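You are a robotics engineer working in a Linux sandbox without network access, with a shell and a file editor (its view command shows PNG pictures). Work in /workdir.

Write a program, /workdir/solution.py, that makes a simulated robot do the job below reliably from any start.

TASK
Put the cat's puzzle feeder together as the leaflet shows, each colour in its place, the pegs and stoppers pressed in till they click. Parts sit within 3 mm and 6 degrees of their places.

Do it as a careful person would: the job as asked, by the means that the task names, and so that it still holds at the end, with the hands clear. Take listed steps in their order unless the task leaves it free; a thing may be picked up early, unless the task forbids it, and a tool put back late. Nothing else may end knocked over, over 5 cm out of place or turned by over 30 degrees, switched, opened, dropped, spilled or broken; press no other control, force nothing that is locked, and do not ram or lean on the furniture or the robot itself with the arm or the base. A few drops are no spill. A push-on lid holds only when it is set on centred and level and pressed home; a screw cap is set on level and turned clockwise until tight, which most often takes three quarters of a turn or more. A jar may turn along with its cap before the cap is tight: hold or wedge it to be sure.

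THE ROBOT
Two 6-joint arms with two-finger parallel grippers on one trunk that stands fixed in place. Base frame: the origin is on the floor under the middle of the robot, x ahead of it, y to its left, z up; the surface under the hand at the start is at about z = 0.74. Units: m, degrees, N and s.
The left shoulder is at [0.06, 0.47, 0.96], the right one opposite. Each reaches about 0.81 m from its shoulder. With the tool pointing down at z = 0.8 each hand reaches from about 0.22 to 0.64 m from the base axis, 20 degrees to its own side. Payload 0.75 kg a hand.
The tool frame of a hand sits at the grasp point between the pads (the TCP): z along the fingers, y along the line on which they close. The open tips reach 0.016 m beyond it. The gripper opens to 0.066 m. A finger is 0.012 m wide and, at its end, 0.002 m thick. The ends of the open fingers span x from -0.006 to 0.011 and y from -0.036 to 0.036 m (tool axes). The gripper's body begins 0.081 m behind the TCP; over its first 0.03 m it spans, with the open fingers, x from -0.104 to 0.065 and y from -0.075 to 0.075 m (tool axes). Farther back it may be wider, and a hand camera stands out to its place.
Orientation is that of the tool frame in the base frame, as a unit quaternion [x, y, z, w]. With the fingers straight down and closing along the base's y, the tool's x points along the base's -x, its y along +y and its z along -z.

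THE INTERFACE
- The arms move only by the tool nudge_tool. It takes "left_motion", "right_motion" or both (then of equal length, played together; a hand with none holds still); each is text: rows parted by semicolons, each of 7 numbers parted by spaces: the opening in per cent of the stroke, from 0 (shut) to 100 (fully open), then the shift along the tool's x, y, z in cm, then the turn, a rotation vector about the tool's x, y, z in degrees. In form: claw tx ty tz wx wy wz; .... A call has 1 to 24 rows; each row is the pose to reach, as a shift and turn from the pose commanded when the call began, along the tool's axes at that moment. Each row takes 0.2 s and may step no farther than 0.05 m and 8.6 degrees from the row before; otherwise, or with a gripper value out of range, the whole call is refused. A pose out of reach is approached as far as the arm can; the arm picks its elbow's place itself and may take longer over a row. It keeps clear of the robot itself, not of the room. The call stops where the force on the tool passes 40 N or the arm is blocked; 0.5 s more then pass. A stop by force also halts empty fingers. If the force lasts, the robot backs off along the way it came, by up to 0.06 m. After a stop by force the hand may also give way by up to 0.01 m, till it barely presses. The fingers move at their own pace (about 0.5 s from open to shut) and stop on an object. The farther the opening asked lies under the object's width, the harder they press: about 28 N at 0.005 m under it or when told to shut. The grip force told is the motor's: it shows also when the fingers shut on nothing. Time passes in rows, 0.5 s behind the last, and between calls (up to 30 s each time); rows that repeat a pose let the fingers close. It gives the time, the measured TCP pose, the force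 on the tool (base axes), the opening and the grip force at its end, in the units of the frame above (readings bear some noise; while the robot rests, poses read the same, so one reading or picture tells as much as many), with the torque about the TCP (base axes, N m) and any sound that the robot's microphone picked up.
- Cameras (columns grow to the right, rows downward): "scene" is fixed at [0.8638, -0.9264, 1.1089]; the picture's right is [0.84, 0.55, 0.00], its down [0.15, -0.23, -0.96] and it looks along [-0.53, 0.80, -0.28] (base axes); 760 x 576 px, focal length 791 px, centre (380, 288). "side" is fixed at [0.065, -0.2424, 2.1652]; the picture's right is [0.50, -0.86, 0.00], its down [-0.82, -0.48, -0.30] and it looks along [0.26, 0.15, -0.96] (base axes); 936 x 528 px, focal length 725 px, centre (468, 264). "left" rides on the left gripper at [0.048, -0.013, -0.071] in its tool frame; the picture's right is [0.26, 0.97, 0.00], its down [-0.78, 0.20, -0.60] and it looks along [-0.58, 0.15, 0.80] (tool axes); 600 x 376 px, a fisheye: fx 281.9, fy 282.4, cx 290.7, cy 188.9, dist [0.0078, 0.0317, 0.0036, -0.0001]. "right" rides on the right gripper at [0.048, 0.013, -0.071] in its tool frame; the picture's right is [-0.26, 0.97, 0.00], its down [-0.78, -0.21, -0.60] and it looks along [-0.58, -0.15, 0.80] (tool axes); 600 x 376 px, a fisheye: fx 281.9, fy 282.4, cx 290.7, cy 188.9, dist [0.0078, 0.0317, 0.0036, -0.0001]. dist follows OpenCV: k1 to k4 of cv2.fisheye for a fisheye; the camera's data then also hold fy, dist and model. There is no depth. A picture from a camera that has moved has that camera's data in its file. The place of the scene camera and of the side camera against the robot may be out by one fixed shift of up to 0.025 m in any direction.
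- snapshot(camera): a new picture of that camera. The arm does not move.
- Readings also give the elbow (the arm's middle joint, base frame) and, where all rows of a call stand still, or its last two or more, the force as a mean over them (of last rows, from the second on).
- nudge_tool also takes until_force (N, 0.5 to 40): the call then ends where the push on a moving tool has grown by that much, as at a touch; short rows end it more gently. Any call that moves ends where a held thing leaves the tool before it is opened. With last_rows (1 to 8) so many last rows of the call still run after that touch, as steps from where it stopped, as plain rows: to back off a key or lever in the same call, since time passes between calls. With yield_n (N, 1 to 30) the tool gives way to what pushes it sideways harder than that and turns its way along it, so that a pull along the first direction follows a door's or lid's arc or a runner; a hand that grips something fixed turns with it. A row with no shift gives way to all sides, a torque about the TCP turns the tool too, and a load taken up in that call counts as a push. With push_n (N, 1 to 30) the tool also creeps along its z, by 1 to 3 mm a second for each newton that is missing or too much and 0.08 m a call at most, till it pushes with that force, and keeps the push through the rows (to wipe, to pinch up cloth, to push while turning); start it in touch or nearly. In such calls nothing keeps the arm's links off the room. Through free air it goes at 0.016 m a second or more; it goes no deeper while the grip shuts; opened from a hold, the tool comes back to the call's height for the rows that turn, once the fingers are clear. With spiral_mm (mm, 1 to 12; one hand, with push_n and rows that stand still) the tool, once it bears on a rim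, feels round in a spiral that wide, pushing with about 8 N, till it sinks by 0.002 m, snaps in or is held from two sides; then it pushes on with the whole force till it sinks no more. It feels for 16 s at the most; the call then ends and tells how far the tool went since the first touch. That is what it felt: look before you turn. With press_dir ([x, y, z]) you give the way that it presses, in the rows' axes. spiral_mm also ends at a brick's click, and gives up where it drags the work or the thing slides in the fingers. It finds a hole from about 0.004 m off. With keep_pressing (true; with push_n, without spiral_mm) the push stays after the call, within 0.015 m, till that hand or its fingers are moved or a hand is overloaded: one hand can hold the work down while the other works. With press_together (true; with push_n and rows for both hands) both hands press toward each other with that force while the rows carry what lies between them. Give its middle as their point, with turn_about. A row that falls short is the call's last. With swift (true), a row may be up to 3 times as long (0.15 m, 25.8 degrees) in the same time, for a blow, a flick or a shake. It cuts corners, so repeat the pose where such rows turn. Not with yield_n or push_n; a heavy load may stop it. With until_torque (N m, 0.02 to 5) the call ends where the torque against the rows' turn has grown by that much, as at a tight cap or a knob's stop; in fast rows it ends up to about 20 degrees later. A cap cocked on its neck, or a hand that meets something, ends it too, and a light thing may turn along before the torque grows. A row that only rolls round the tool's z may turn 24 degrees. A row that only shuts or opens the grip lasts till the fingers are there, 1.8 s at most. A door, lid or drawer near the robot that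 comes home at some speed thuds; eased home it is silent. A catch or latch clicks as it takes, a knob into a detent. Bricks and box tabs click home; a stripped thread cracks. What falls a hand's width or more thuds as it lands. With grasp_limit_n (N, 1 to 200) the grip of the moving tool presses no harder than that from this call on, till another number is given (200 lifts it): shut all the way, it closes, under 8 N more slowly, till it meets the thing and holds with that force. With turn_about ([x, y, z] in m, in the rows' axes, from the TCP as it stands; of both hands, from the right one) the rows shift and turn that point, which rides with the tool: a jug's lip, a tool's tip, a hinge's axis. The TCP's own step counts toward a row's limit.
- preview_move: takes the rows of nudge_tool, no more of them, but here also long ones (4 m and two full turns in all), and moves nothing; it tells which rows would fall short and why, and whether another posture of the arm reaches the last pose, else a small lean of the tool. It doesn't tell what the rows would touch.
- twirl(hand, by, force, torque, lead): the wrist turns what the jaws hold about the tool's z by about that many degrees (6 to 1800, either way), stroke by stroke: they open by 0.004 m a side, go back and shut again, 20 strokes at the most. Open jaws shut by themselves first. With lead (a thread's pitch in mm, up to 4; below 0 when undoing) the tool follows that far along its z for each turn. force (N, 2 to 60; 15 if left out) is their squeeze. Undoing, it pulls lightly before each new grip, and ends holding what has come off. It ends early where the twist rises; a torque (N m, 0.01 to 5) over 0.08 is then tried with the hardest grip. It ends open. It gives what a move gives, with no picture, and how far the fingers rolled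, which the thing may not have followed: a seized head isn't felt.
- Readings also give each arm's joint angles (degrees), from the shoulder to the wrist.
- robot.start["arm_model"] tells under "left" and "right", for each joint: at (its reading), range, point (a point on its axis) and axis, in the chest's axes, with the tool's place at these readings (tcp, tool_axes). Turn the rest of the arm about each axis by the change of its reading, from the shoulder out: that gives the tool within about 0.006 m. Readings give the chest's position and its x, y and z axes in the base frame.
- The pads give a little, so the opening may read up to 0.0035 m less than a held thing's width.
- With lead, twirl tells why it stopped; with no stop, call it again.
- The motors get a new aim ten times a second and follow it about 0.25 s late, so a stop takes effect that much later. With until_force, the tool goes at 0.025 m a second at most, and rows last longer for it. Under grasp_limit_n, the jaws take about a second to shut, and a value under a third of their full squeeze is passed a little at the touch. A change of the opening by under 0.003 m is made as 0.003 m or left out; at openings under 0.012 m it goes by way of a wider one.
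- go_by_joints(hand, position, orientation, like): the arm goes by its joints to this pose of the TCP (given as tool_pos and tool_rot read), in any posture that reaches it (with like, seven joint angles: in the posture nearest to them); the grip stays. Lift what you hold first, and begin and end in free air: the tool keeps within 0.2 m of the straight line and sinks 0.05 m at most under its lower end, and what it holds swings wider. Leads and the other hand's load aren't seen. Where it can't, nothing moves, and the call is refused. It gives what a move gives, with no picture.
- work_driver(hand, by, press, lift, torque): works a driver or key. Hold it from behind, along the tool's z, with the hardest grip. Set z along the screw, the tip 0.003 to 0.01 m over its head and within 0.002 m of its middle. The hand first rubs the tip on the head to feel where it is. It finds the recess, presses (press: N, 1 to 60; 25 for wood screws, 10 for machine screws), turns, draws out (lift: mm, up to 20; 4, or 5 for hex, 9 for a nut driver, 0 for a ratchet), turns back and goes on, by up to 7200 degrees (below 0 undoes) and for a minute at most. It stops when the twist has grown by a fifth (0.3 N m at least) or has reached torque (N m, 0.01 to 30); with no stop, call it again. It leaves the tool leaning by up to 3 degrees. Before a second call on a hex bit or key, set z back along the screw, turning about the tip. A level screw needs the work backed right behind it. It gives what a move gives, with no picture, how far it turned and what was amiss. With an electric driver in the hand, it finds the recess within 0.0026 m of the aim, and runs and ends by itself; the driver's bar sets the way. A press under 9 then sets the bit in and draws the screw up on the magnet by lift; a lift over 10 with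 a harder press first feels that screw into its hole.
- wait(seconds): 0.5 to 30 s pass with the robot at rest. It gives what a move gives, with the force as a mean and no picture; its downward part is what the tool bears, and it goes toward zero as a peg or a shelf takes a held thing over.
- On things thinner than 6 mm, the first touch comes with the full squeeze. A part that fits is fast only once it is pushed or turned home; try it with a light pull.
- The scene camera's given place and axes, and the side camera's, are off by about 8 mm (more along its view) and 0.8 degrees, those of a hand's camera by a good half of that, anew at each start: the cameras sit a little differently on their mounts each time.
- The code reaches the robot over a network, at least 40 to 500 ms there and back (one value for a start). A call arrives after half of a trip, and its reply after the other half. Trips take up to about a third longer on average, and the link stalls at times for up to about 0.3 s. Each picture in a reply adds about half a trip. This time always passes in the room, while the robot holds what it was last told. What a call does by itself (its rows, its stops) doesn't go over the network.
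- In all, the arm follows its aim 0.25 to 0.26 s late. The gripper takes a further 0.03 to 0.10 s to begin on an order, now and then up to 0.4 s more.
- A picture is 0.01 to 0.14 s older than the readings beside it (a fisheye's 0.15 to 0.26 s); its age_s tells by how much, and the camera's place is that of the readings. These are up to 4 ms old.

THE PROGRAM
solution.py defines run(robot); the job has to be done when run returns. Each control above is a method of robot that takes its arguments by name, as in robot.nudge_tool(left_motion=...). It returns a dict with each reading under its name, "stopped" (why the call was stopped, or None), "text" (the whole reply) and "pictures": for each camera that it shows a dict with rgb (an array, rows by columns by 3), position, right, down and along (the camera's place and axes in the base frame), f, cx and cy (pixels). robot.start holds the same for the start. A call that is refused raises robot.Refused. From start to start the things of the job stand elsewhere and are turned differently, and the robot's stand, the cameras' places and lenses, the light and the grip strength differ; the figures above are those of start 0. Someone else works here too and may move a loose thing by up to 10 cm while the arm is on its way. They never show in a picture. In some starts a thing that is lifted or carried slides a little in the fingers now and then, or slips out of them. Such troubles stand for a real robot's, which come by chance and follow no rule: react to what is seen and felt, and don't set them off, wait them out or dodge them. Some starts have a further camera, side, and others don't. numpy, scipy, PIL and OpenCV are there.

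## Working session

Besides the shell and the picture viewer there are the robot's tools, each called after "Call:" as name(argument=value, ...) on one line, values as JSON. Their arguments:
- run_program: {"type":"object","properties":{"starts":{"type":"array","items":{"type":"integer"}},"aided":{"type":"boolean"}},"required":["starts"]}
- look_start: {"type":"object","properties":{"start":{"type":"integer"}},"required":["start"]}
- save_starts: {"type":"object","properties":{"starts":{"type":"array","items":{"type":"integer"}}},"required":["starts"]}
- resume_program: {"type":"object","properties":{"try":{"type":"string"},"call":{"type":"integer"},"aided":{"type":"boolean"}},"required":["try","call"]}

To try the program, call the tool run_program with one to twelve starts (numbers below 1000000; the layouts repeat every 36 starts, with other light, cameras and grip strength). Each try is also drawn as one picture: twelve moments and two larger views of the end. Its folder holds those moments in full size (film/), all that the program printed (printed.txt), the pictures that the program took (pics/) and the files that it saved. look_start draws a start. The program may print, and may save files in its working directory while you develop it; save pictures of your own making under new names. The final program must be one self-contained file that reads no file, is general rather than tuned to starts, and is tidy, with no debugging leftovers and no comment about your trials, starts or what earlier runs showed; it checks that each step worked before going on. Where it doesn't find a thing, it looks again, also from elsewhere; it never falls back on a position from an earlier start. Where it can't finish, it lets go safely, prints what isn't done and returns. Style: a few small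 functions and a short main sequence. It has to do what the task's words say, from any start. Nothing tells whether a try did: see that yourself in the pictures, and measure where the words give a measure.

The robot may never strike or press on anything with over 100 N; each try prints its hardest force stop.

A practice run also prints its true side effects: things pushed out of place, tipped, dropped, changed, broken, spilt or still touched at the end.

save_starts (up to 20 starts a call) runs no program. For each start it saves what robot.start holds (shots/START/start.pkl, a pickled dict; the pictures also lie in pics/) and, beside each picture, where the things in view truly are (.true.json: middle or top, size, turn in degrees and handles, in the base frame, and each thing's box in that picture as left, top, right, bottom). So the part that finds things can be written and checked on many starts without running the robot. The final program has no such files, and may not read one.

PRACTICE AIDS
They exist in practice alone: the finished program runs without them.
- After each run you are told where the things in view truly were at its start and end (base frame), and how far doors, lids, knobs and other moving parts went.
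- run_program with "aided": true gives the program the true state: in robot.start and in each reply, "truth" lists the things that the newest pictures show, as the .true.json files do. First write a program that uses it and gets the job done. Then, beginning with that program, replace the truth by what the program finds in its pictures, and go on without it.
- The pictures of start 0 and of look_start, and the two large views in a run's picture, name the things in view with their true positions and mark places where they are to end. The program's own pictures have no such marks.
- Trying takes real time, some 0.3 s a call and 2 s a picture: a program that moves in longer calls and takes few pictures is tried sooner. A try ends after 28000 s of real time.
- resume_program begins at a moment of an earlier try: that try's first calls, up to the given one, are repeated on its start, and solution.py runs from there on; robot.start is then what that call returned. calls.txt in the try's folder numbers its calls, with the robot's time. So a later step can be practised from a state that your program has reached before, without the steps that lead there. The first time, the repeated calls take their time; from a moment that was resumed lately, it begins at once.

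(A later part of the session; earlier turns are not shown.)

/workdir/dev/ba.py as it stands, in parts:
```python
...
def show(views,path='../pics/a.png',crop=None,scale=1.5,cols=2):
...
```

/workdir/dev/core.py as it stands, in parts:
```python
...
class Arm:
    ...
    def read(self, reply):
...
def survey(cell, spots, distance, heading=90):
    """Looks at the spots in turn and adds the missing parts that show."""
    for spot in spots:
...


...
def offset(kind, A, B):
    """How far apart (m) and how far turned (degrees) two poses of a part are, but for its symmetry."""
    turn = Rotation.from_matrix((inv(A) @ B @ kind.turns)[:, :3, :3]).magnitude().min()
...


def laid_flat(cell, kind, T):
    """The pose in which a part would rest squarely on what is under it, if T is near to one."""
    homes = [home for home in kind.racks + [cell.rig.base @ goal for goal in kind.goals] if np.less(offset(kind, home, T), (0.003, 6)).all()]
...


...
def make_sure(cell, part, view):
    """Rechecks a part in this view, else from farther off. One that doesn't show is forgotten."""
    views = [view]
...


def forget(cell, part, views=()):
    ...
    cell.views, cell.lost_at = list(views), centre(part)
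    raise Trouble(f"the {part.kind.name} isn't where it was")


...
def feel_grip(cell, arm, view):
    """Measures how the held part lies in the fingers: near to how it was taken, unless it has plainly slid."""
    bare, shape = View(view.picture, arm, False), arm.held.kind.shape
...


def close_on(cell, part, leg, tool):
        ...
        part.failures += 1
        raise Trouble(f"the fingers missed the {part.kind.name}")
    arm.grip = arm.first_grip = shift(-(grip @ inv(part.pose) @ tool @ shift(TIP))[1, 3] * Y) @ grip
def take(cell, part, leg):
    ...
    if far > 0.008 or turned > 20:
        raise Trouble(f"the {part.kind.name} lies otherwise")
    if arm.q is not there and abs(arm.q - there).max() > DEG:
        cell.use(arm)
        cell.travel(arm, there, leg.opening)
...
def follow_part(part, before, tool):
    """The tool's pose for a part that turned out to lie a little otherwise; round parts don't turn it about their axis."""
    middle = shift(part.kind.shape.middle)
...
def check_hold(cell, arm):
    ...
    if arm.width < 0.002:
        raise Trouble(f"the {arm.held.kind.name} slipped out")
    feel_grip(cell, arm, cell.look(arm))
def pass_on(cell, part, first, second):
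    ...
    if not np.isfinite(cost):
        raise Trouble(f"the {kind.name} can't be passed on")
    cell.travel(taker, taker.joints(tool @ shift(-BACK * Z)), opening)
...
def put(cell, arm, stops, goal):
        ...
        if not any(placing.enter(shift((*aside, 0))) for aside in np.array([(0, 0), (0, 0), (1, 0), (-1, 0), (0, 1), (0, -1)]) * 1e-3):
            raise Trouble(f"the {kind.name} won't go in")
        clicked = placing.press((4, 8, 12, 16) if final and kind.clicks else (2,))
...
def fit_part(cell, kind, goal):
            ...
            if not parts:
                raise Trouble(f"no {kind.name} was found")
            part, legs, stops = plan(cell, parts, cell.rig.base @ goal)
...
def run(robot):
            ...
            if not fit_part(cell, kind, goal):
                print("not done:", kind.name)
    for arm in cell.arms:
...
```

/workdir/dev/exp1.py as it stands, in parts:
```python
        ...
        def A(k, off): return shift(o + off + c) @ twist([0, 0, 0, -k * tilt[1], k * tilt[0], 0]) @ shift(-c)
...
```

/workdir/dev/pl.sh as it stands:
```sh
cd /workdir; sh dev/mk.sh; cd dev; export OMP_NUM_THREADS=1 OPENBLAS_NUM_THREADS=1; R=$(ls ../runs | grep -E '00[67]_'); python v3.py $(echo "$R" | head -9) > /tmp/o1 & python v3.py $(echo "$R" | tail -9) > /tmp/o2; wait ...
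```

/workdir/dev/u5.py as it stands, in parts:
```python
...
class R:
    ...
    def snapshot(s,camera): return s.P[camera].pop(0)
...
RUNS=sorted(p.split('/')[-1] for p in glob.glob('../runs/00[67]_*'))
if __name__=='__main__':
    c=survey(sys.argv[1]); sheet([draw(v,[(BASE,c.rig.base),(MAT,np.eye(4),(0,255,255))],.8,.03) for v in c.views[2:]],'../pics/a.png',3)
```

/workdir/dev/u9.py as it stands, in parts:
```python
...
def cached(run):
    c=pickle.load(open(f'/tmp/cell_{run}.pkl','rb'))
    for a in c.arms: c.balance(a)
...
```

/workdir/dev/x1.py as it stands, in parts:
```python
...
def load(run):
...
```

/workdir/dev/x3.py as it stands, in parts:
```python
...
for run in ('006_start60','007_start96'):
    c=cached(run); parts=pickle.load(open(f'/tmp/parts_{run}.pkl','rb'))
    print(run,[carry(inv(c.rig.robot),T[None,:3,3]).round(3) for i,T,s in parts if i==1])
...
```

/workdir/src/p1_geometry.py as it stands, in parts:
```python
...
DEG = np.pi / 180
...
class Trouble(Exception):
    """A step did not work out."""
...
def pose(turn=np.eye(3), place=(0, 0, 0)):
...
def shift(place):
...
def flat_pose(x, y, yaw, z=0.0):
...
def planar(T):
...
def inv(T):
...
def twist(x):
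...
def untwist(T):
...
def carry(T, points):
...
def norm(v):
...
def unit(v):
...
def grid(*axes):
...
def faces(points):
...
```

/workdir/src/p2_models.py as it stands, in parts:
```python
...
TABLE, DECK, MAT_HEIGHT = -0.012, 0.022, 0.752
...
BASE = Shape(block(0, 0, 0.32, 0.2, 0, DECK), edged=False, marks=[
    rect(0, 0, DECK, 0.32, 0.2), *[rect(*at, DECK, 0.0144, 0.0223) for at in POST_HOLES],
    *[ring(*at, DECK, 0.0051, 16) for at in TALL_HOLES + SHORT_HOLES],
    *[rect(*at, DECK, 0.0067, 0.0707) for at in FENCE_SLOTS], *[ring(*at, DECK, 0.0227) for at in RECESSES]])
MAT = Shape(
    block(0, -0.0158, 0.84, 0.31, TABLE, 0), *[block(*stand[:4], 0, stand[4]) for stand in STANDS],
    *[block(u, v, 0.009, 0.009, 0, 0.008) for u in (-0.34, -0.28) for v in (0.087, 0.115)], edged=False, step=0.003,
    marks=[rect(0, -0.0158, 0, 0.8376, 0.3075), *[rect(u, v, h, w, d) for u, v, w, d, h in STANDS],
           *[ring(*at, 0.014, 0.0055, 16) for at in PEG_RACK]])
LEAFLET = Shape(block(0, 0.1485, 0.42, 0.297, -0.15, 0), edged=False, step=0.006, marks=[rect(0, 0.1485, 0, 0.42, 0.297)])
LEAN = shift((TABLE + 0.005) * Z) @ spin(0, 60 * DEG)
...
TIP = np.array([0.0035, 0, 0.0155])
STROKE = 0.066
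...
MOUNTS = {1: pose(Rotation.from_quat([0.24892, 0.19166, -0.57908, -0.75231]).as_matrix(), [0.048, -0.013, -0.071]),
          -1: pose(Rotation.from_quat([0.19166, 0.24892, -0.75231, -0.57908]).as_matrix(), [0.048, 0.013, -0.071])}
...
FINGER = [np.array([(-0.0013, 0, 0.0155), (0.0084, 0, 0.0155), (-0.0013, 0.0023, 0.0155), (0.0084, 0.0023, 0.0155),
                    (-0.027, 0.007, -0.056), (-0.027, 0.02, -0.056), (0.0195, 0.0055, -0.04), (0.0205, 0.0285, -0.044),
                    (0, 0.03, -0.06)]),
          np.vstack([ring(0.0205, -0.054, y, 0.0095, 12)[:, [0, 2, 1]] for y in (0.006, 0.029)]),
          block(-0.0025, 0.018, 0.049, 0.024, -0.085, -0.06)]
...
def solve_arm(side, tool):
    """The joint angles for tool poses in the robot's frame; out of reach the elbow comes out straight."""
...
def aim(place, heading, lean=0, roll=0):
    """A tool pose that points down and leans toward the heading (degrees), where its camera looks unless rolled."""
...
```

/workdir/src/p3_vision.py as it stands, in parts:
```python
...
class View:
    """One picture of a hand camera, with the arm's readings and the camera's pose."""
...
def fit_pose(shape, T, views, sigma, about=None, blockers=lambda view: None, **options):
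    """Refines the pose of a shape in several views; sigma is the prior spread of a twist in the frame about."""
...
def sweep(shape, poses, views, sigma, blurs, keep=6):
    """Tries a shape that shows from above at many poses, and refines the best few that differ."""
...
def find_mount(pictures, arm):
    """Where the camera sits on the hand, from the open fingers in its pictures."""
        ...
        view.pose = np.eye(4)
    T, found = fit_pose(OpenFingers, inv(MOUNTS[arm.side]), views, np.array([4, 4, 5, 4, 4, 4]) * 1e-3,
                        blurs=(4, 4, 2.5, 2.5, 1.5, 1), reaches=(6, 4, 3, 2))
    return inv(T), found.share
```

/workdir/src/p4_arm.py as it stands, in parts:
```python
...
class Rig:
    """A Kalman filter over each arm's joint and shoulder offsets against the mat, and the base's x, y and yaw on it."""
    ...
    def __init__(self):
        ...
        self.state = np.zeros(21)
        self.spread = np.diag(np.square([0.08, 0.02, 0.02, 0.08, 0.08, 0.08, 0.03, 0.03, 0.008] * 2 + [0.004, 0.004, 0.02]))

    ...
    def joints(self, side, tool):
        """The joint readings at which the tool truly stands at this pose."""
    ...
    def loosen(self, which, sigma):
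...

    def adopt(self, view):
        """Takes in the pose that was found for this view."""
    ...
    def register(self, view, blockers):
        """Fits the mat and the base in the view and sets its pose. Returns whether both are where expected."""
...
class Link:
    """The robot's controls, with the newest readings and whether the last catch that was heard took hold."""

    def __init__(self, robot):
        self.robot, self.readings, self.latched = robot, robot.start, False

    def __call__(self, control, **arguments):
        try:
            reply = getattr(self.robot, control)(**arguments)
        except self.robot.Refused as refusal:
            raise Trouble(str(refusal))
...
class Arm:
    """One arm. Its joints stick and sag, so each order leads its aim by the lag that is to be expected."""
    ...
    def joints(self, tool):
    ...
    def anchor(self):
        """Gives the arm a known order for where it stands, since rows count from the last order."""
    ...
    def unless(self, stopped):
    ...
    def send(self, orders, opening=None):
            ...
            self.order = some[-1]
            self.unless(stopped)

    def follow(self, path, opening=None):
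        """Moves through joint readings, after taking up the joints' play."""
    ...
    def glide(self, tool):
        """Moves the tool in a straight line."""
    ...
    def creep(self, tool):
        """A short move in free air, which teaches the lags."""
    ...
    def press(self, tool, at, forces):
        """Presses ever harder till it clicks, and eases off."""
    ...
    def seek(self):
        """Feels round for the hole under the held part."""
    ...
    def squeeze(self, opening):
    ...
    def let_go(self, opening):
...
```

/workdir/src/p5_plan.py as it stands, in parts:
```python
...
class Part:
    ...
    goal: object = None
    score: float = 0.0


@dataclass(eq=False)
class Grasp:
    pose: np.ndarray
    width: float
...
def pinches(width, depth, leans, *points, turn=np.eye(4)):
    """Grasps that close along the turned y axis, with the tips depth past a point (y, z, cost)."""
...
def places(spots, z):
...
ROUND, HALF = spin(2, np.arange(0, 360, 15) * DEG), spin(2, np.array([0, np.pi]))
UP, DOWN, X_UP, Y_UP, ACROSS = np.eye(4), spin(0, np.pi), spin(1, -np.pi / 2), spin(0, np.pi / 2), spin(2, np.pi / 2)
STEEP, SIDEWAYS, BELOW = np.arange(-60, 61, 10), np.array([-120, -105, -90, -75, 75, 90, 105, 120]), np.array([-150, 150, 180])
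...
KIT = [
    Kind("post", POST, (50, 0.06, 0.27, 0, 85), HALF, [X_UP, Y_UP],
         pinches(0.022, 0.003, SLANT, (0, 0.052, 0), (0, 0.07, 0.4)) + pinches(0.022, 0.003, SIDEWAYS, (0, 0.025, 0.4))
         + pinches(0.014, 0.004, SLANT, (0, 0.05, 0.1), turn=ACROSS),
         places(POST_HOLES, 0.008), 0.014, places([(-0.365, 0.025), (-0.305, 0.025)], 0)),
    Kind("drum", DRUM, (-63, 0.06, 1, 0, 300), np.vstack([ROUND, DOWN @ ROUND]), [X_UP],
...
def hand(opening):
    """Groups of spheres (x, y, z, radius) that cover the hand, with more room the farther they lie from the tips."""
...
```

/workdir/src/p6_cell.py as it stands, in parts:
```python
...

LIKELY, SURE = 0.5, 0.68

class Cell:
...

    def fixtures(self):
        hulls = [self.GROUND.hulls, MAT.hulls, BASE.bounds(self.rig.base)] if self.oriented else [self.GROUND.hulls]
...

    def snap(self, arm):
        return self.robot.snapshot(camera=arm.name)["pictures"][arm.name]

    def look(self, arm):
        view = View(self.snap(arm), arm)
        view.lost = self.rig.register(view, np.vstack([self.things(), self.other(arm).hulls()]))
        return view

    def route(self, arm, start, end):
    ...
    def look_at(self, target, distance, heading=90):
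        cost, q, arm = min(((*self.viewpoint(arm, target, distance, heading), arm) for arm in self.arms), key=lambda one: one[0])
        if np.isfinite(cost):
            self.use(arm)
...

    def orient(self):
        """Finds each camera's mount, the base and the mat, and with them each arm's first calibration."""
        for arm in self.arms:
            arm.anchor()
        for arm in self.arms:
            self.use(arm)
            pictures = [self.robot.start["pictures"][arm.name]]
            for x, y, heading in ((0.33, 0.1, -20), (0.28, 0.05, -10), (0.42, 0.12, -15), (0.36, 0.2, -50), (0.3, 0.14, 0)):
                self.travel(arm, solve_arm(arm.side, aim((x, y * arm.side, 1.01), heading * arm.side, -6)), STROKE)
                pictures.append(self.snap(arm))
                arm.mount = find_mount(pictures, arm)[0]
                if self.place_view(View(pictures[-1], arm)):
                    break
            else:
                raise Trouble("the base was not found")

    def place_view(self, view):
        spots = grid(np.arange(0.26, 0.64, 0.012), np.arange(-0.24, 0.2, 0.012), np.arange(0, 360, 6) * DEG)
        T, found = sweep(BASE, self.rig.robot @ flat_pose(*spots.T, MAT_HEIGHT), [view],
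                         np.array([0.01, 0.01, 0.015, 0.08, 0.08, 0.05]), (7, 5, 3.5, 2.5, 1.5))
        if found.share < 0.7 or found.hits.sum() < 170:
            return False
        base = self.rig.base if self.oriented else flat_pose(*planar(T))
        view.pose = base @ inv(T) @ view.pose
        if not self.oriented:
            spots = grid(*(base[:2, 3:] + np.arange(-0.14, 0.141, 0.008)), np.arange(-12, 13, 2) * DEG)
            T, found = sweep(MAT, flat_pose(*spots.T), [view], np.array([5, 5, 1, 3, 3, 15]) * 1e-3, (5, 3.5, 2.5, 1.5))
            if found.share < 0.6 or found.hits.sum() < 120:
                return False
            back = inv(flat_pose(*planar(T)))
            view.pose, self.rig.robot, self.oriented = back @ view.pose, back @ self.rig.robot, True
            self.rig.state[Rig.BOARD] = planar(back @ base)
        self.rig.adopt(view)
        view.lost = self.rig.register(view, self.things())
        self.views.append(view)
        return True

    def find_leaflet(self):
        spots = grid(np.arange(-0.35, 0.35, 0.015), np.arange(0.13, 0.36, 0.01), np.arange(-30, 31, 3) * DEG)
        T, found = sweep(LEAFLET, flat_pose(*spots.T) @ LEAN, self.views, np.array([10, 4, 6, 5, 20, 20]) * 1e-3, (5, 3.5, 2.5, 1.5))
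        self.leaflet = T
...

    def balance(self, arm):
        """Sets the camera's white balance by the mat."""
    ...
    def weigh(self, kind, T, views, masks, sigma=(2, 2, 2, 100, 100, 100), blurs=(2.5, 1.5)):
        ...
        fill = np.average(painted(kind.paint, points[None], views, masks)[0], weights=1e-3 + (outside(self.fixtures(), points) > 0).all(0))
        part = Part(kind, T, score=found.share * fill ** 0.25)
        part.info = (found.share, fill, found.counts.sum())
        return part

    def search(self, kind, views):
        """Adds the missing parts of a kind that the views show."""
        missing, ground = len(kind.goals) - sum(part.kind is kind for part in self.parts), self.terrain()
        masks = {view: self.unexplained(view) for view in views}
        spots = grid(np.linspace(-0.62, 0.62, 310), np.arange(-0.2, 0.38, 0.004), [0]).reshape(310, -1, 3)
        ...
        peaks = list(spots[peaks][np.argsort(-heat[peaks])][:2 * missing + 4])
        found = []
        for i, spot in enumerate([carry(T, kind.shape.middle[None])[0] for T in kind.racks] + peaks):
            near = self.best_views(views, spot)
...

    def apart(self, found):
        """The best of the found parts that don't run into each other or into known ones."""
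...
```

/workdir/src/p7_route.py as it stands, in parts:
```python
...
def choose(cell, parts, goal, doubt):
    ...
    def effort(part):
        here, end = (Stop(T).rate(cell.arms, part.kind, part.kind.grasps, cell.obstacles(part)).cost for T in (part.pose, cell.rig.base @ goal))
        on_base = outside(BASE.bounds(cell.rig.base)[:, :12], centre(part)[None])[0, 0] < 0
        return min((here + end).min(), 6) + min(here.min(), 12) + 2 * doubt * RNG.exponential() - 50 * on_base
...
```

```bash
cd /workdir; python - <<'E'
s=open('src/p4_arm.py').read()
s=s.replace('''            self.unless(stopped)

    def follow''','''            self.unless(stopped or abs(self.q - self.order).max() > 8 * DEG and "the arm fell short")

    def follow''')
open('src/p4_arm.py','w').write(s)

s=open('src/p6_cell.py').read()
s=s.replace("LIKELY, SURE = 0.5, 0.68","FAINT, LIKELY, SURE = 0.3, 0.5, 0.68")
a=s.index('    def __init__(self, robot):'); b=s.index('    def fixtures')
s=s[:a]+'''    def __init__(self, robot):
        self.link, self.rig = Link(robot), Rig()
        self.arms = [Arm(self.link, self.rig, side) for side in (-1, 1)]
        self.parts, self.views, self.hints, self.blanks = [], [], [], []
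        self.oriented, self.stray, self.leaflet, self.lost_at = False, False, None, None

'''+s[b:]
s=s.replace('''    def snap(self, arm):
        return self.robot.snapshot(camera=arm.name)["pictures"][arm.name]

    def look(self, arm):
        view = View(self.snap(arm), arm)
        view.lost = self.rig.register(view, np.vstack([self.things(), self.other(arm).hulls()]))
        return view
''','''    def loose(self, kind):
        return [part for part in self.parts if part.kind is kind and part.goal is None]

    def lacks(self, kind):
        return len(kind.goals) - sum(part.kind is kind for part in self.parts)

    def snap(self, arm):
        return self.link("snapshot", camera=arm.name)["pictures"][arm.name]

    def look(self, arm):
        view = View(self.snap(arm), arm)
        self.stray = not self.rig.register(view, np.vstack([self.things(), self.other(arm).hulls()]))
        return view

    def watch(self, arm):
        """A look before a fine move, for which the mat and the base have to be in their places."""
        view = self.look(arm)
        if self.stray:
            raise Trouble("the base or the mat has moved")
        return view
''')
s=s.replace('''for arm in self.arms), key=lambda one: one[0])
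        if np.isfinite(cost):''','''for arm in self.arms if not arm.held),
                           key=lambda one: one[0])
        if np.isfinite(cost):''')
a=s.index('    def orient(self):'); b=s.index('    def balance')
s=s[:a]+'''    def orient(self):
        """Finds each camera's mount, the base and the mat, and with them each arm's first calibration."""
        spots = grid(np.arange(0.26, 0.64, 0.012), np.arange(-0.24, 0.2, 0.012), np.arange(0, 360, 6) * DEG)
        for arm in self.arms:
            arm.anchor()
        for arm in self.arms:
            self.use(arm)
            pictures = [self.link.robot.start["pictures"][arm.name]]
            for x, y, heading in ((0.33, 0.1, -20), (0.28, 0.05, -10), (0.42, 0.12, -15), (0.36, 0.2, -50), (0.3, 0.14, 0)):
                self.travel(arm, solve_arm(arm.side, aim((x, y * arm.side, 1.01), heading * arm.side, -6)), STROKE)
                pictures.append(self.snap(arm))
                arm.mount = find_mount(pictures, arm)
                if self.place_view(View(pictures[-1], arm), self.rig.robot @ flat_pose(*spots.T, MAT_HEIGHT), not self.oriented):
                    break
            else:
                raise Trouble("the base was not found")
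        self.find_leaflet()

    def find_base(self):
        """Finds the base and the mat again, if a view of the whole confirms that one of them has moved."""
        spots = grid(*[np.arange(-0.13, 0.131, 0.01)] * 2, np.arange(-45, 46, 5) * DEG)
        for heading in (90, 45, 135):
            view = self.look_at(self.rig.base[:3, 3], 0.3, heading)
            if view and (not self.stray or self.place_view(view, self.rig.base @ flat_pose(*spots.T), True, 0.7) and not self.stray):
                return
        raise Trouble("the base was not found again")

    def place_view(self, view, guesses, anew, strict=1.0):
        """Calibrates the view's arm by the base; anew also finds the mat, and the base's place on it."""
        T, found = sweep(BASE, guesses, [view], np.array([0.01, 0.01, 0.015, 0.08, 0.08, 0.05]), (7, 5, 3.5, 2.5, 1.5))
        if found.share < 0.7 * strict or found.hits.sum() < 170 * strict:
            return False
        base = flat_pose(*planar(T)) if anew else self.rig.base
        view.pose = base @ inv(T) @ view.pose
        if anew:
            spots = grid(*(base[:2, 3:] + np.arange(-0.18, 0.181, 0.008)), np.arange(-12, 13, 2) * DEG)
            T, found = sweep(MAT, flat_pose(*spots.T), [view], np.array([5, 5, 1, 3, 3, 15]) * 1e-3, (5, 3.5, 2.5, 1.5))
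            if found.share < 0.6 * strict or found.hits.sum() < 120 * strict:
                return False
            back = inv(flat_pose(*planar(T)))
            view.pose, self.rig.robot, self.views = back @ view.pose, back @ self.rig.robot, []
            self.leaflet, self.oriented = None if self.leaflet is None else back @ self.leaflet, True
            self.rig.reset(back @ base)
        self.rig.adopt(view)
        self.stray = not self.rig.register(view, self.things())
        self.views.append(view)
        return True

    def find_leaflet(self):
        spots = grid(np.arange(-0.35, 0.35, 0.015), np.arange(0.13, 0.36, 0.01), np.arange(-30, 31, 3) * DEG)
        self.leaflet = sweep(LEAFLET, flat_pose(*spots.T) @ LEAN, self.views, np.array([10, 4, 6, 5, 20, 20]) * 1e-3, (5, 3.5, 2.5, 1.5))[0]

'''+s[b:]
s=s.replace('''        part = Part(kind, T, score=found.share * fill ** 0.25)
        part.info = (found.share, fill, found.counts.sum())
        return part
''','''        return Part(kind, T, score=found.share * fill ** 0.25)
''')
s=s.replace('''        """Adds the missing parts of a kind that the views show."""
        missing, ground = len(kind.goals) - sum(part.kind is kind for part in self.parts), self.terrain()
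''','''        """Adds the missing parts of a kind that the views show, and notes faint ones for a closer look."""
        missing, ground = self.lacks(kind), self.terrain()
''')
a=s.index('        found = []\n        for i, spot'); b=s.index('    def apart')
s=s[:a]+'''        homes, found = self.homes(kind), []
        for i, spot in enumerate([carry(T, kind.shape.middle[None])[0] for T in homes] + peaks):
            near = self.best_views(views, spot)
            blots = [masks[view] for view in near]
            if near and i < len(homes):
                found.append(self.weigh(kind, homes[i], near, blots, (1, 1, 1, 10, 10, 10), ()))
            elif near and sum(part.score > SURE for part in self.apart(found)) < missing:
                found += [self.weigh(kind, T, near, blots) for T in self.guesses(kind, spot, near, blots, ground)]
        for part in found:
            part.score -= 0.05 * min(3, sum(norm(blank - part.centre) < 0.015 for blank in self.blanks))
        found = self.apart(found)
        self.parts += [part for part in found if part.score > LIKELY][:missing]
        self.hints += [part.centre for part in found if FAINT < part.score <= LIKELY][:2 * self.lacks(kind)]

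    def homes(self, kind):
        """The poses in which a kind stands in its rack or in the base."""
        return kind.racks + [self.rig.base @ goal for goal in kind.goals]

'''+s[b:]
open('src/p6_cell.py','w').write(s)

s=open('src/p3_vision.py').read()
s=s.replace('''    T, found = fit_pose(OpenFingers, inv(MOUNTS[arm.side]), views, np.array([4, 4, 5, 4, 4, 4]) * 1e-3,
                        blurs=(4, 4, 2.5, 2.5, 1.5, 1), reaches=(6, 4, 3, 2))
    return inv(T), found.share
''','''    return inv(fit_pose(OpenFingers, inv(MOUNTS[arm.side]), views, np.array([4, 4, 5, 4, 4, 4]) * 1e-3,
                        blurs=(4, 4, 2.5, 2.5, 1.5, 1), reaches=(6, 4, 3, 2))[0])
''')
open('src/p3_vision.py','w').write(s)

s=open('src/p4_arm.py').read()
s=s.replace('''    def adopt(self, view):''','''    def reset(self, base):
        """Starts over with the base at this pose."""
        self.state[self.BOARD] = planar(base)
        self.loosen(self.BOARD, [0.004, 0.004, 0.02])
        for which in self.ARM.values():
            self.loosen(which, [0.005] * 9)

    def adopt(self, view):''')
s=s.replace("[0.03, 0.03, 0.008] * 2","XX").replace("0.03, 0.03, 0.008] * 2 + [0.004, 0.004, 0.02]))","0.03, 0.03, 0.008] * 2 + [0] * 3))")
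open('src/p4_arm.py','w').write(s)

s=open('src/p5_plan.py').read()
s=s.replace('''    score: float = 0.0
''','''    score: float = 0.0

    @property
    def centre(self):
        return carry(self.pose, self.kind.shape.middle[None])[0]
''')
open('src/p5_plan.py','w').write(s)
s=open('src/p7_route.py').read()
s=s.replace("centre(part)[None]","part.centre[None]")
open('src/p7_route.py','w').write(s)
E
cat > src/p8_work.py <<'E'
# ---------------------------------------------------------------- finding

SEARCH_ORDER = [KIT[i] for i in (0, 5, 1, 7, 8, 9, 3, 4, 6, 2)]


def zigzag(us, vs):
    return [(u, v) for i, u in enumerate(us) for v in vs[::(-1) ** i]]


SURVEYS = [(zigzag((-0.13, -0.38), (-0.14, -0.03, 0.08)) + zigzag((0.13, 0.38), (0.08, -0.03, -0.14)), 0.28, 90),
           (zigzag((-0.47, -0.27), (-0.12, 0.12)) + [(0, -0.14), (0, 0.14)] + zigzag((0.27, 0.47), (0.12, -0.12)), 0.22, 45),
           (zigzag((-0.52, -0.34, -0.16), (-0.08, 0.18)) + zigzag((0.16, 0.34, 0.52), (0.18, -0.08)), 0.22, 135)]


def survey(cell, spots, distance, heading=90):
    """Looks at the spots in turn and adds the missing parts that show."""
    for spot in spots:
        view = cell.look_at(np.array([*spot[:2], 0]), distance, heading)
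        cell.views += [view] if view else []
    for view in cell.views:
        cell.rig.register(view, cell.things())
    if not cell.parts:
        cell.find_leaflet()
        for arm in cell.arms:
            cell.balance(arm)
    cell.hints = []
    for kind in filter(cell.lacks, SEARCH_ORDER):
        cell.search(kind, cell.views)
        for view in cell.views:
            view.maps.pop(kind.paint, None)


def hunt(cell, enough):
    """Looks round the place where a part was lost and then, till there is enough, all over and closely at faint finds."""
    if cell.lost_at is not None:
        near, cell.lost_at = cell.lost_at, None
        survey(cell, [near - 0.03 * Y, near + 0.05 * Y], 0.24)
    for spots, distance, heading in SURVEYS:
        if not enough():
            survey(cell, spots, distance, heading)
        if cell.hints and not enough():
            survey(cell, cell.hints[:6], 0.17, 180 - heading)


def offset(kind, A, B):
    """How far apart (m) and how far turned (degrees) two poses of a part are, but for its symmetry."""
    turn = Rotation.from_matrix((inv(A) @ B @ kind.turns)[:, :3, :3]).magnitude().min()
    tilt = np.arccos(min(1, abs(A[:3, 2] @ B[:3, 2]) if len(kind.turns) > len(ROUND) else A[:3, 2] @ B[:3, 2]))
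    return norm(carry(A, kind.shape.middle[None]) - carry(B, kind.shape.middle[None]))[0], (turn if kind.turns is HALF else tilt) / DEG


def within(kind, A, B, far, turned):
    return np.less(offset(kind, A, B), (far, turned)).all()


def laid_flat(cell, kind, T):
    """The pose in which a part would rest squarely on what is under it, if T is near to one."""
    homes = [home for home in cell.homes(kind) if within(kind, home, T, 0.003, 6)]
    ups = np.vstack([Z, -Z, X, -X, Y, -Y] if kind.turns is HALF else [Z, -Z, unit(T[2, :3] * [1, 1, 0])]) @ T[:3, :3].T
    lean, middle = np.cross(ups[ups[:, 2].argmax()], Z), shift(carry(T, kind.shape.middle[None])[0])
    flat = middle @ twist([0, 0, 0, *lean]) @ inv(middle) @ T
    rim = carry(flat, kind.shape.points)
    rise = homes[0][2, 3] - flat[2, 3] if homes else (cell.terrain()(rim) - rim[:, 2]).max()
    return shift(rise * Z) @ flat if norm(lean) < 0.11 and abs(rise) < 0.003 else None


def recheck(cell, part, views):
    """The best fit of a resting part in fresh views, at its pose or at others near it."""
    kind = part.kind
    cell.parts.remove(part)
    masks = [cell.unexplained(view) for view in views]
    best = cell.weigh(kind, part.pose, views, masks, (2, 2, 1, 50, 50, 70), (3.5, 2.5, 1.5))
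    if best.score < 0.75:
        others = [cell.weigh(kind, T, views, masks) for T in cell.guesses(kind, part.centre, views, masks, cell.terrain())]
        best = max([best] + cell.apart(others), key=lambda one: one.score + 0.08 * (one is best))
    flat = laid_flat(cell, kind, best.pose)
    if flat is not None:
        flat = cell.weigh(kind, flat, views, masks, (1, 1, 0.08, 1.5, 1.5, 30), ())
        best = flat if flat.score > best.score - 0.08 else best
    cell.parts.append(part)
    return best


def make_sure(cell, part, view, least=LIKELY):
    """Rechecks a part in this view, else from farther off. One that doesn't show is forgotten."""
    views, best = [view], recheck(cell, part, [view])
    if best.score < LIKELY:
        views = [view for view in (cell.look_at(part.centre, 0.19, heading) for heading in (45, 135)) if view] or views
        best = max(best, recheck(cell, part, views), key=lambda one: one.score)
    if best.score < least:
        forget(cell, part, views)
        raise Trouble(f"the {part.kind.name} isn't where it was")
    part.pose, part.score = best.pose, best.score


def forget(cell, part, views=()):
    cell.parts.remove(part)
    cell.views, cell.lost_at = list(views), part.centre
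    cell.blanks.append(part.centre)


# ---------------------------------------------------------------- handling

def check_hold(cell, arm):
    """Measures how the held part lies in the fingers: near to how it was taken, unless it has plainly slid."""
    if arm.width < 0.002:
        raise Trouble(f"the {arm.held.kind.name} slipped out")
    view = View(cell.watch(arm).picture, arm, False)
    view.pose, planes = arm.mount, faces(FINGER[0]) @ shift(-arm.width / 2 * Y)
    fingers = np.array([planes, planes * [1, -1, 1, 1]]) @ arm.mount
    (arm.grip, near), (slid, wide) = (
        fit_pose(arm.held.kind.shape, arm.first_grip, [view], np.array(sigma) * 1e-3, shift(TIP), lambda _: fingers, blurs=blurs, gap=0.008, trust=trust)
        for sigma, blurs, trust in (((0.7, 0.3, 0.7, 15, 20, 15), (2.5, 1.5), 0.1), ((3, 0.5, 3, 40, 150, 40), (6, 4, 2.5, 1.5), 0.02)))
    if wide.share > near.share + 0.1:
        arm.grip = arm.first_grip = slid


def follow_part(part, before, tool):
    """The tool's pose for a part that turned out to lie a little otherwise; round parts don't turn it about their axis."""
    middle = shift(part.kind.shape.middle)
    step = untwist(inv(before @ middle) @ part.pose @ middle)
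    step[5] *= part.kind.turns is HALF
    return before @ middle @ twist(step) @ inv(before @ middle) @ tool


def close_on(part, leg, tool):
    """Goes in from the stand-off and shuts the fingers. Returns whether they hold the part."""
    arm = leg.arm
    arm.creep(tool @ shift(-0.012 * Z))
    arm.step(tool)
    grip = inv(arm.tool()) @ part.pose
    arm.grip = arm.first_grip = shift(-(grip @ inv(part.pose) @ tool @ shift(TIP))[1, 3] * Y) @ grip
    arm.squeeze(0)
    if abs(arm.width + 0.001 - leg.grasp.width) < (0.007 if leg.grasp.rough else 0.003) and arm.width > 0.002:
        return True
    arm.let_go(leg.opening)
    return False


def take(cell, part, leg):
    arm, before = leg.arm, part.pose
    stand_off = arm.joints(leg.tool @ shift(-BACK * Z))
    cell.use(arm)
    cell.travel(arm, stand_off, leg.opening)
    make_sure(cell, part, cell.watch(arm))
    tool = follow_part(part, before, leg.tool)
    if not within(part.kind, before, part.pose, 0.008, 20) or gaps(tool[None], np.vstack(hand(leg.opening)), cell.obstacles(part)).min() < -0.0045:
        raise Trouble(f"the {part.kind.name} lies otherwise")
    if norm(arm.tool()[:3, 3] - arm.tool(stand_off)[:3, 3]) > 0.015 or cell.other(arm).near_to(tool):
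        cell.use(arm)
        cell.travel(arm, stand_off, leg.opening)
        cell.watch(arm)
    if not close_on(part, leg, tool):
        forget(cell, part)
        raise Trouble(f"the fingers missed the {part.kind.name}")
    arm.held, cell.views = part, []
    arm.glide(shift(LIFT * Z) @ arm.tool())
    check_hold(cell, arm)


def pass_on(cell, part, first, second):
    giver, taker, kind = first.arm, second.arm, part.kind
    cell.travel(giver, giver.joints(first.offer))
    check_hold(cell, giver)
    hulls = np.vstack([cell.obstacles(part), giver.hulls()])
    air = Stop(part.pose).rate([taker], kind, [second.grasp], hulls)
    if np.isinf(air.cost).all():
        raise Trouble(f"the {kind.name} can't be passed on")
    second = air.leg(0)
    cell.travel(taker, taker.joints(second.tool @ shift(-BACK * Z)), second.opening)
    view, before = cell.look(taker), part.pose
    part.pose = fit_pose(kind.shape, before, [view], np.array([2, 2, 2, 20, 20, 20]) * 1e-3, shift(part.centre),
                         lambda view: giver.hulls() @ view.pose, blurs=(5, 3.5, 2.5, 1.5), gap=0.008, trust=0.1)[0]
    if not close_on(part, second, follow_part(part, before, second.tool)):
        raise Trouble(f"the other hand missed the {kind.name}")
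    taker.held = part
    giver.let_go(first.opening)
    cell.park(giver)
    check_hold(cell, taker)


class Placing:
    """Brings a held part to the best of the stops that its grip allows."""

    def __init__(self, cell, arm, stops):
        kind, hulls = arm.held.kind, cell.obstacles(arm.held)
        stops = [stop.rate([arm], kind, [Grasp(inv(arm.grip), arm.width + 0.002)], hulls) for stop in stops + last_resorts(cell, arm)]
        self.cell, self.arm, self.stop = cell, arm, min(stops, key=lambda stop: stop.cost.min() + stop.rest)
        if np.isinf(self.stop.cost).all():
            raise Trouble(f"the {kind.name} can't be put down")
        self.leg, depth = self.stop.leg(0), kind.shape.corners @ self.stop.pose[2, :3]
        self.turn, self.foot = inv(self.stop.pose) @ self.leg.tool @ arm.grip, kind.shape.corners[depth < depth.min() + 0.0015].mean(0)
        self.foot = carry(inv(self.turn), self.foot[None])

    def target(self):
        return (self.stop.pose if self.stop.goal is None else self.cell.rig.base @ self.stop.goal) @ self.turn

    def tool(self, height):
        """The tool's pose with the part this high over its place."""
        return shift(height * Z) @ self.target() @ inv(self.arm.grip)

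    def height(self):
        return (carry(self.arm.tool() @ self.arm.grip, self.foot) - carry(self.target(), self.foot))[0, 2]

    def enter(self, feel):
        """Lines the part up and lowers it into its hole, at need by feel. Returns whether it went in."""
        arm, entry = self.arm, self.stop.entry
        arm.creep(self.tool(entry + 0.008))
        check_hold(self.cell, arm)
        arm.creep(self.tool(entry + 0.003))
        arm.step(self.tool(entry - 0.006))
        if feel and self.height() > entry - 0.003:
            arm.seek()
            self.cell.rig.loosen(Rig.BOARD, [0.001, 0.001, 0.005])
        return self.height() < entry - 0.003

    def lower(self):
        arm, kind, entry = self.arm, self.arm.held.kind, self.stop.entry
        self.cell.travel(arm, arm.joints(self.tool(entry + 0.025)))
        check_hold(self.cell, arm)
        if not entry:
            arm.creep(self.tool(0.008))
        elif not any(self.enter(feel) for feel in (False, False, True, True, True)):
            raise Trouble(f"the {kind.name} won't go in")
        arm.step(self.tool(-0.001))
        clicks = kind.clicks and self.stop.goal is not None
        forces = (4, 8, 12, 16) if clicks else (3, 6) if entry and self.height() > 0.002 else ()
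        arm.press(self.tool(0), carry(arm.grip, self.foot)[0], forces)
        self.cell.rig.loosen(Rig.BOARD, [3e-4, 3e-4, 1e-3])


def push_home(cell, part, goal):
    """Presses a part in from above with the shut fingertips."""
    top = (0, part.kind.shape.corners[:, 2].max(), 0)
    pokes = pinches(0, 0, STEEP, top) + pinches(0, 0, STEEP, top, turn=ACROSS)
    stop = Stop(cell.rig.base @ goal).rate(cell.arms, part.kind, pokes, cell.obstacles(part))
    if np.isfinite(stop.cost).any():
        leg = stop.leg(stop.cost.argmin())
        cell.use(leg.arm)
        cell.travel(leg.arm, leg.arm.joints(shift(0.035 * Z) @ leg.tool), 0)
        cell.watch(leg.arm)
        leg.arm.creep(shift(0.012 * Z) @ leg.tool)
        leg.arm.press(leg.tool, TIP, (0, 6, 12, 18, 24))
        part.goal = goal if cell.link.latched else None
        leg.arm.glide(shift(LIFT * Z) @ leg.tool)


def put(cell, arm, stops):
    """Puts the held part at one of the stops and checks it there: by its click, or else by sight."""
    part, kind, link, placing = arm.held, arm.held.kind, cell.link, Placing(cell, arm, stops)
    goal, link.latched = placing.stop.goal, False
    try:
        placing.lower()
    except Trouble:
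        if not link.latched:
            raise
    part.pose, part.goal = placing.target(), goal if link.latched else None
    arm.let_go(placing.leg.opening)
    if goal is not None and link.latched:
        return
    part.goal = None
    make_sure(cell, part, cell.watch(arm), FAINT if placing.stop.entry else LIKELY)
    if goal is not None and kind.clicks and within(kind, part.pose, placing.target(), 0.01, 10):
        push_home(cell, part, goal)
    elif not kind.clicks and within(kind, part.pose, placing.target(), 0.0025, 5):
        part.goal = goal


def recover(cell):
    """After trouble: backs both hands off, finds a moved base again and puts down what is still held."""
    for arm in sorted(cell.arms, key=lambda arm: arm.held is not None):
        hulls, part = cell.obstacles(arm.held), arm.held
        if part and arm.width < 0.002:
            arm.held = None
            forget(cell, part)
        if arm.held and part.centre[2] < 0.13:
            arm.glide(shift(0.025 * Z) @ arm.tool())
        elif not arm.held and gaps(arm.tool()[None], np.vstack(hand(arm.width)), hulls).min() < 0.015:
            arm.let_go(max(arm.opening, arm.width + 0.008))
    if cell.stray:
        cell.find_base()
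    for arm in cell.arms:
        if arm.held:
            check_hold(cell, arm)
            put(cell, arm, chart(cell, arm.held, arm.held.kind.goals[0], arm.held.kind.grasps, cell.obstacles(arm.held))[1:])


def move_part(cell, kind, goal, doubt):
    """Brings a part of the kind to the goal, or to a stop on the way there."""
    hunt(cell, lambda: cell.loose(kind))
    if not cell.loose(kind):
        raise Trouble(f"no {kind.name} was found")
    part = choose(cell, cell.loose(kind), goal, doubt)
    legs, stops = plan(cell, part, goal, doubt)
    take(cell, part, legs[0])
    if legs[1:]:
        pass_on(cell, part, *legs)
    put(cell, legs[-1].arm, stops)


def persist(cell, action, done, tries=12):
    """Repeats an action, with more doubt after each trouble, till it is done. Returns the last trouble if it never is."""
    trouble, troubles = None, 0
    for _ in range(tries):
        try:
            if trouble:
                recover(cell)
            trouble = None
            if not done():
                action(min(0.4 * troubles, 2))
        except Trouble as new:
            trouble, troubles = new, troubles + 1
        if done() and not trouble:
            return None
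    return trouble or Trouble("it didn't stay in place")


def steps(cell):
    """The leaflet's steps; among parts of a kind, the place that is hardest to reach comes first."""
    shoulders = carry(cell.rig.robot, np.array([[0.06, 0.47, 0.96], [0.06, -0.47, 0.96]]))
    return [(kind, goal) for kind in KIT for goal in sorted(kind.goals, key=lambda T: -norm(shoulders - (cell.rig.base @ T)[:3, 3]).min())]


def run(robot):
    cell = Cell(robot)
    cell.orient()
    hunt(cell, lambda: not any(map(cell.lacks, KIT)))
    for kind, goal in steps(cell):
        trouble = persist(cell, lambda doubt: move_part(cell, kind, goal, doubt), lambda: any(part.goal is goal for part in cell.parts))
        if trouble:
            print("not done:", kind.name, trouble)
            break
    for arm in cell.arms:
        cell.park(arm)
E
python - <<'E'
s=open('/workdir/src/p8_work.py').read()
s=s.replace(''' > 0.015 or cell.other(arm).near_to(tool):
        cell.use(arm)
        cell.travel''',''' > 0.015:
        cell.travel''').replace('''lies otherwise")
    if norm''','''lies otherwise")
    cell.use(arm)
    if norm''')
open('/workdir/src/p8_work.py','w').write(s)
E
sh dev/mk.sh; cd dev; head -12 u5.py; cat > v3.py <<'E'
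"Plans whole jobs offline on detected parts."
from tools import *
import pickle, core
RUNS=sorted(r.split('cell_')[1][:-4] for r in glob.glob('/tmp/cell_*.pkl'))
def cached(run):
    c=pickle.load(open(f'/tmp/cell_{run}.pkl','rb')); c.hints=[]; c.blanks=[]; c.views=[]
    c.parts=[Part(KIT[i],T,score=s) for i,T,s in pickle.load(open(f'/tmp/parts_{run}.pkl','rb'))]; return c
def job(run):
    c=cached(run); t=time.time(); line=run[9:]; last=None
    for kind,g in steps(c):
            line+=' |'+kind.name[:2]+' ' if kind is not last else ' '; last=kind
            for hop in range(4):
                P=c.loose(kind)
                if not P: line+='none'; break
                part=choose(c,P,g,0)
                try: legs,stops=plan(c,part,g,0)
                except Trouble as e:
                    hulls=c.obstacles(part); h,e=(Stop(T).rate(c.arms,kind,kind.grasps,hulls) for T in (part.pose,c.rig.base@g))
                    line+='FAIL(%d,%d,%s up%s)'%(np.isfinite(h.cost).sum(),np.isfinite(e.cost).sum(),(part.centre*1e3).astype(int),part.pose[2,:3].round(1)); part.goal=g; break
                l=legs[-1]; i,k=c.arms.index(l.arm),stops[0].grasps.index(l.grasp); s=min(stops,key=lambda s:s.cost[i,k]+s.rest)
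                pick=Stop(part.pose).rate([legs[0].arm],kind,[legs[0].grasp],c.obstacles(part)).cost.min()
                line+='>'.join(l.arm.name[0].upper() for l in legs)+'*'*l.grasp.rough+'%.0f/%.0f'%(pick,s.cost[i,k])+('' if s.goal is g else 'r' if s.entry else 'd'); part.pose=s.pose
                if s.goal is g: part.goal=g; break
    print(line,'%.0fs'%(time.time()-t),flush=True)
if __name__=='__main__':
    for run in (sys.argv[1:] or RUNS): job(run)
E
time sh pl.sh
```

```text
"Registers the survey logs and caches cells."
from tools import *
import pickle
class R:
    def __init__(s,run):
        s.L=load(f'../runs/{run}/log.pkl'); s.start=s.L[0][2]; s.P={h:[r for m,k,r in s.L if m=='snapshot' and k['camera']==h][::-1 if run<'007' else 1] for h in('left','right')}
    def nudge_tool(s,**k): return s.start
    def go_by_joints(s,**k): return s.start
    def snapshot(s,camera): return s.P[camera].pop(0)
def survey(run):
    r=R(run); cell=Cell(r); cell.orient()
    for a in cell.arms:Traceback (most recent call last):
  File "/workdir/dev/v3.py", line 26, in <module>
    for run in (sys.argv[1:] or RUNS): job(run)
                                       ~~~^^^^^
  File "/workdir/dev/v3.py", line 16, in job
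    try: legs,stops=plan(c,part,g,0)
                    ~~~~^^^^^^^^^^^^
  File "/workdir/dev/core.py", line 1195, in plan
    ways += hand_overs(cell, kind, here, onward, hulls)
  File "/workdir/dev/core.py", line 1172, in hand_overs
    yield total.min(), [replace(first, offer=offer), air.leg(total.argmin())]
                                                     ~~~~~~~^^^^^^^^^^^^^^^^
  File "/workdir/dev/core.py", line 1106, in leg
    _, tools, openings = self.ways[self.arms[i]]
                         ~~~~~~~~~^^^^^^^^^^^^^^
KeyError: <core.Arm object at 0x7fbf23b7d010>
Traceback (most recent call last):
  File "/workdir/dev/v3.py", line 26, in <module>
    for run in (sys.argv[1:] or RUNS): job(run)
                                       ~~~^^^^^
  File "/workdir/dev/v3.py", line 16, in job
    try: legs,stops=plan(c,part,g,0)
                    ~~~~^^^^^^^^^^^^
  File "/workdir/dev/core.py", line 1195, in plan
    ways += hand_overs(cell, kind, here, onward, hulls)
  File "/workdir/dev/core.py", line 1172, in hand_overs
    yield total.min(), [replace(first, offer=offer), air.leg(total.argmin())]
                                                     ~~~~~~~^^^^^^^^^^^^^^^^
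  File "/workdir/dev/core.py", line 1106, in leg
    _, tools, openings = self.ways[self.arms[i]]
                         ~~~~~~~~~^^^^^^^^^^^^^^
KeyError: <core.Arm object at 0x7f16beeed010>

real	0m11.042s
user	0m14.654s
sys	0m0.434s
```

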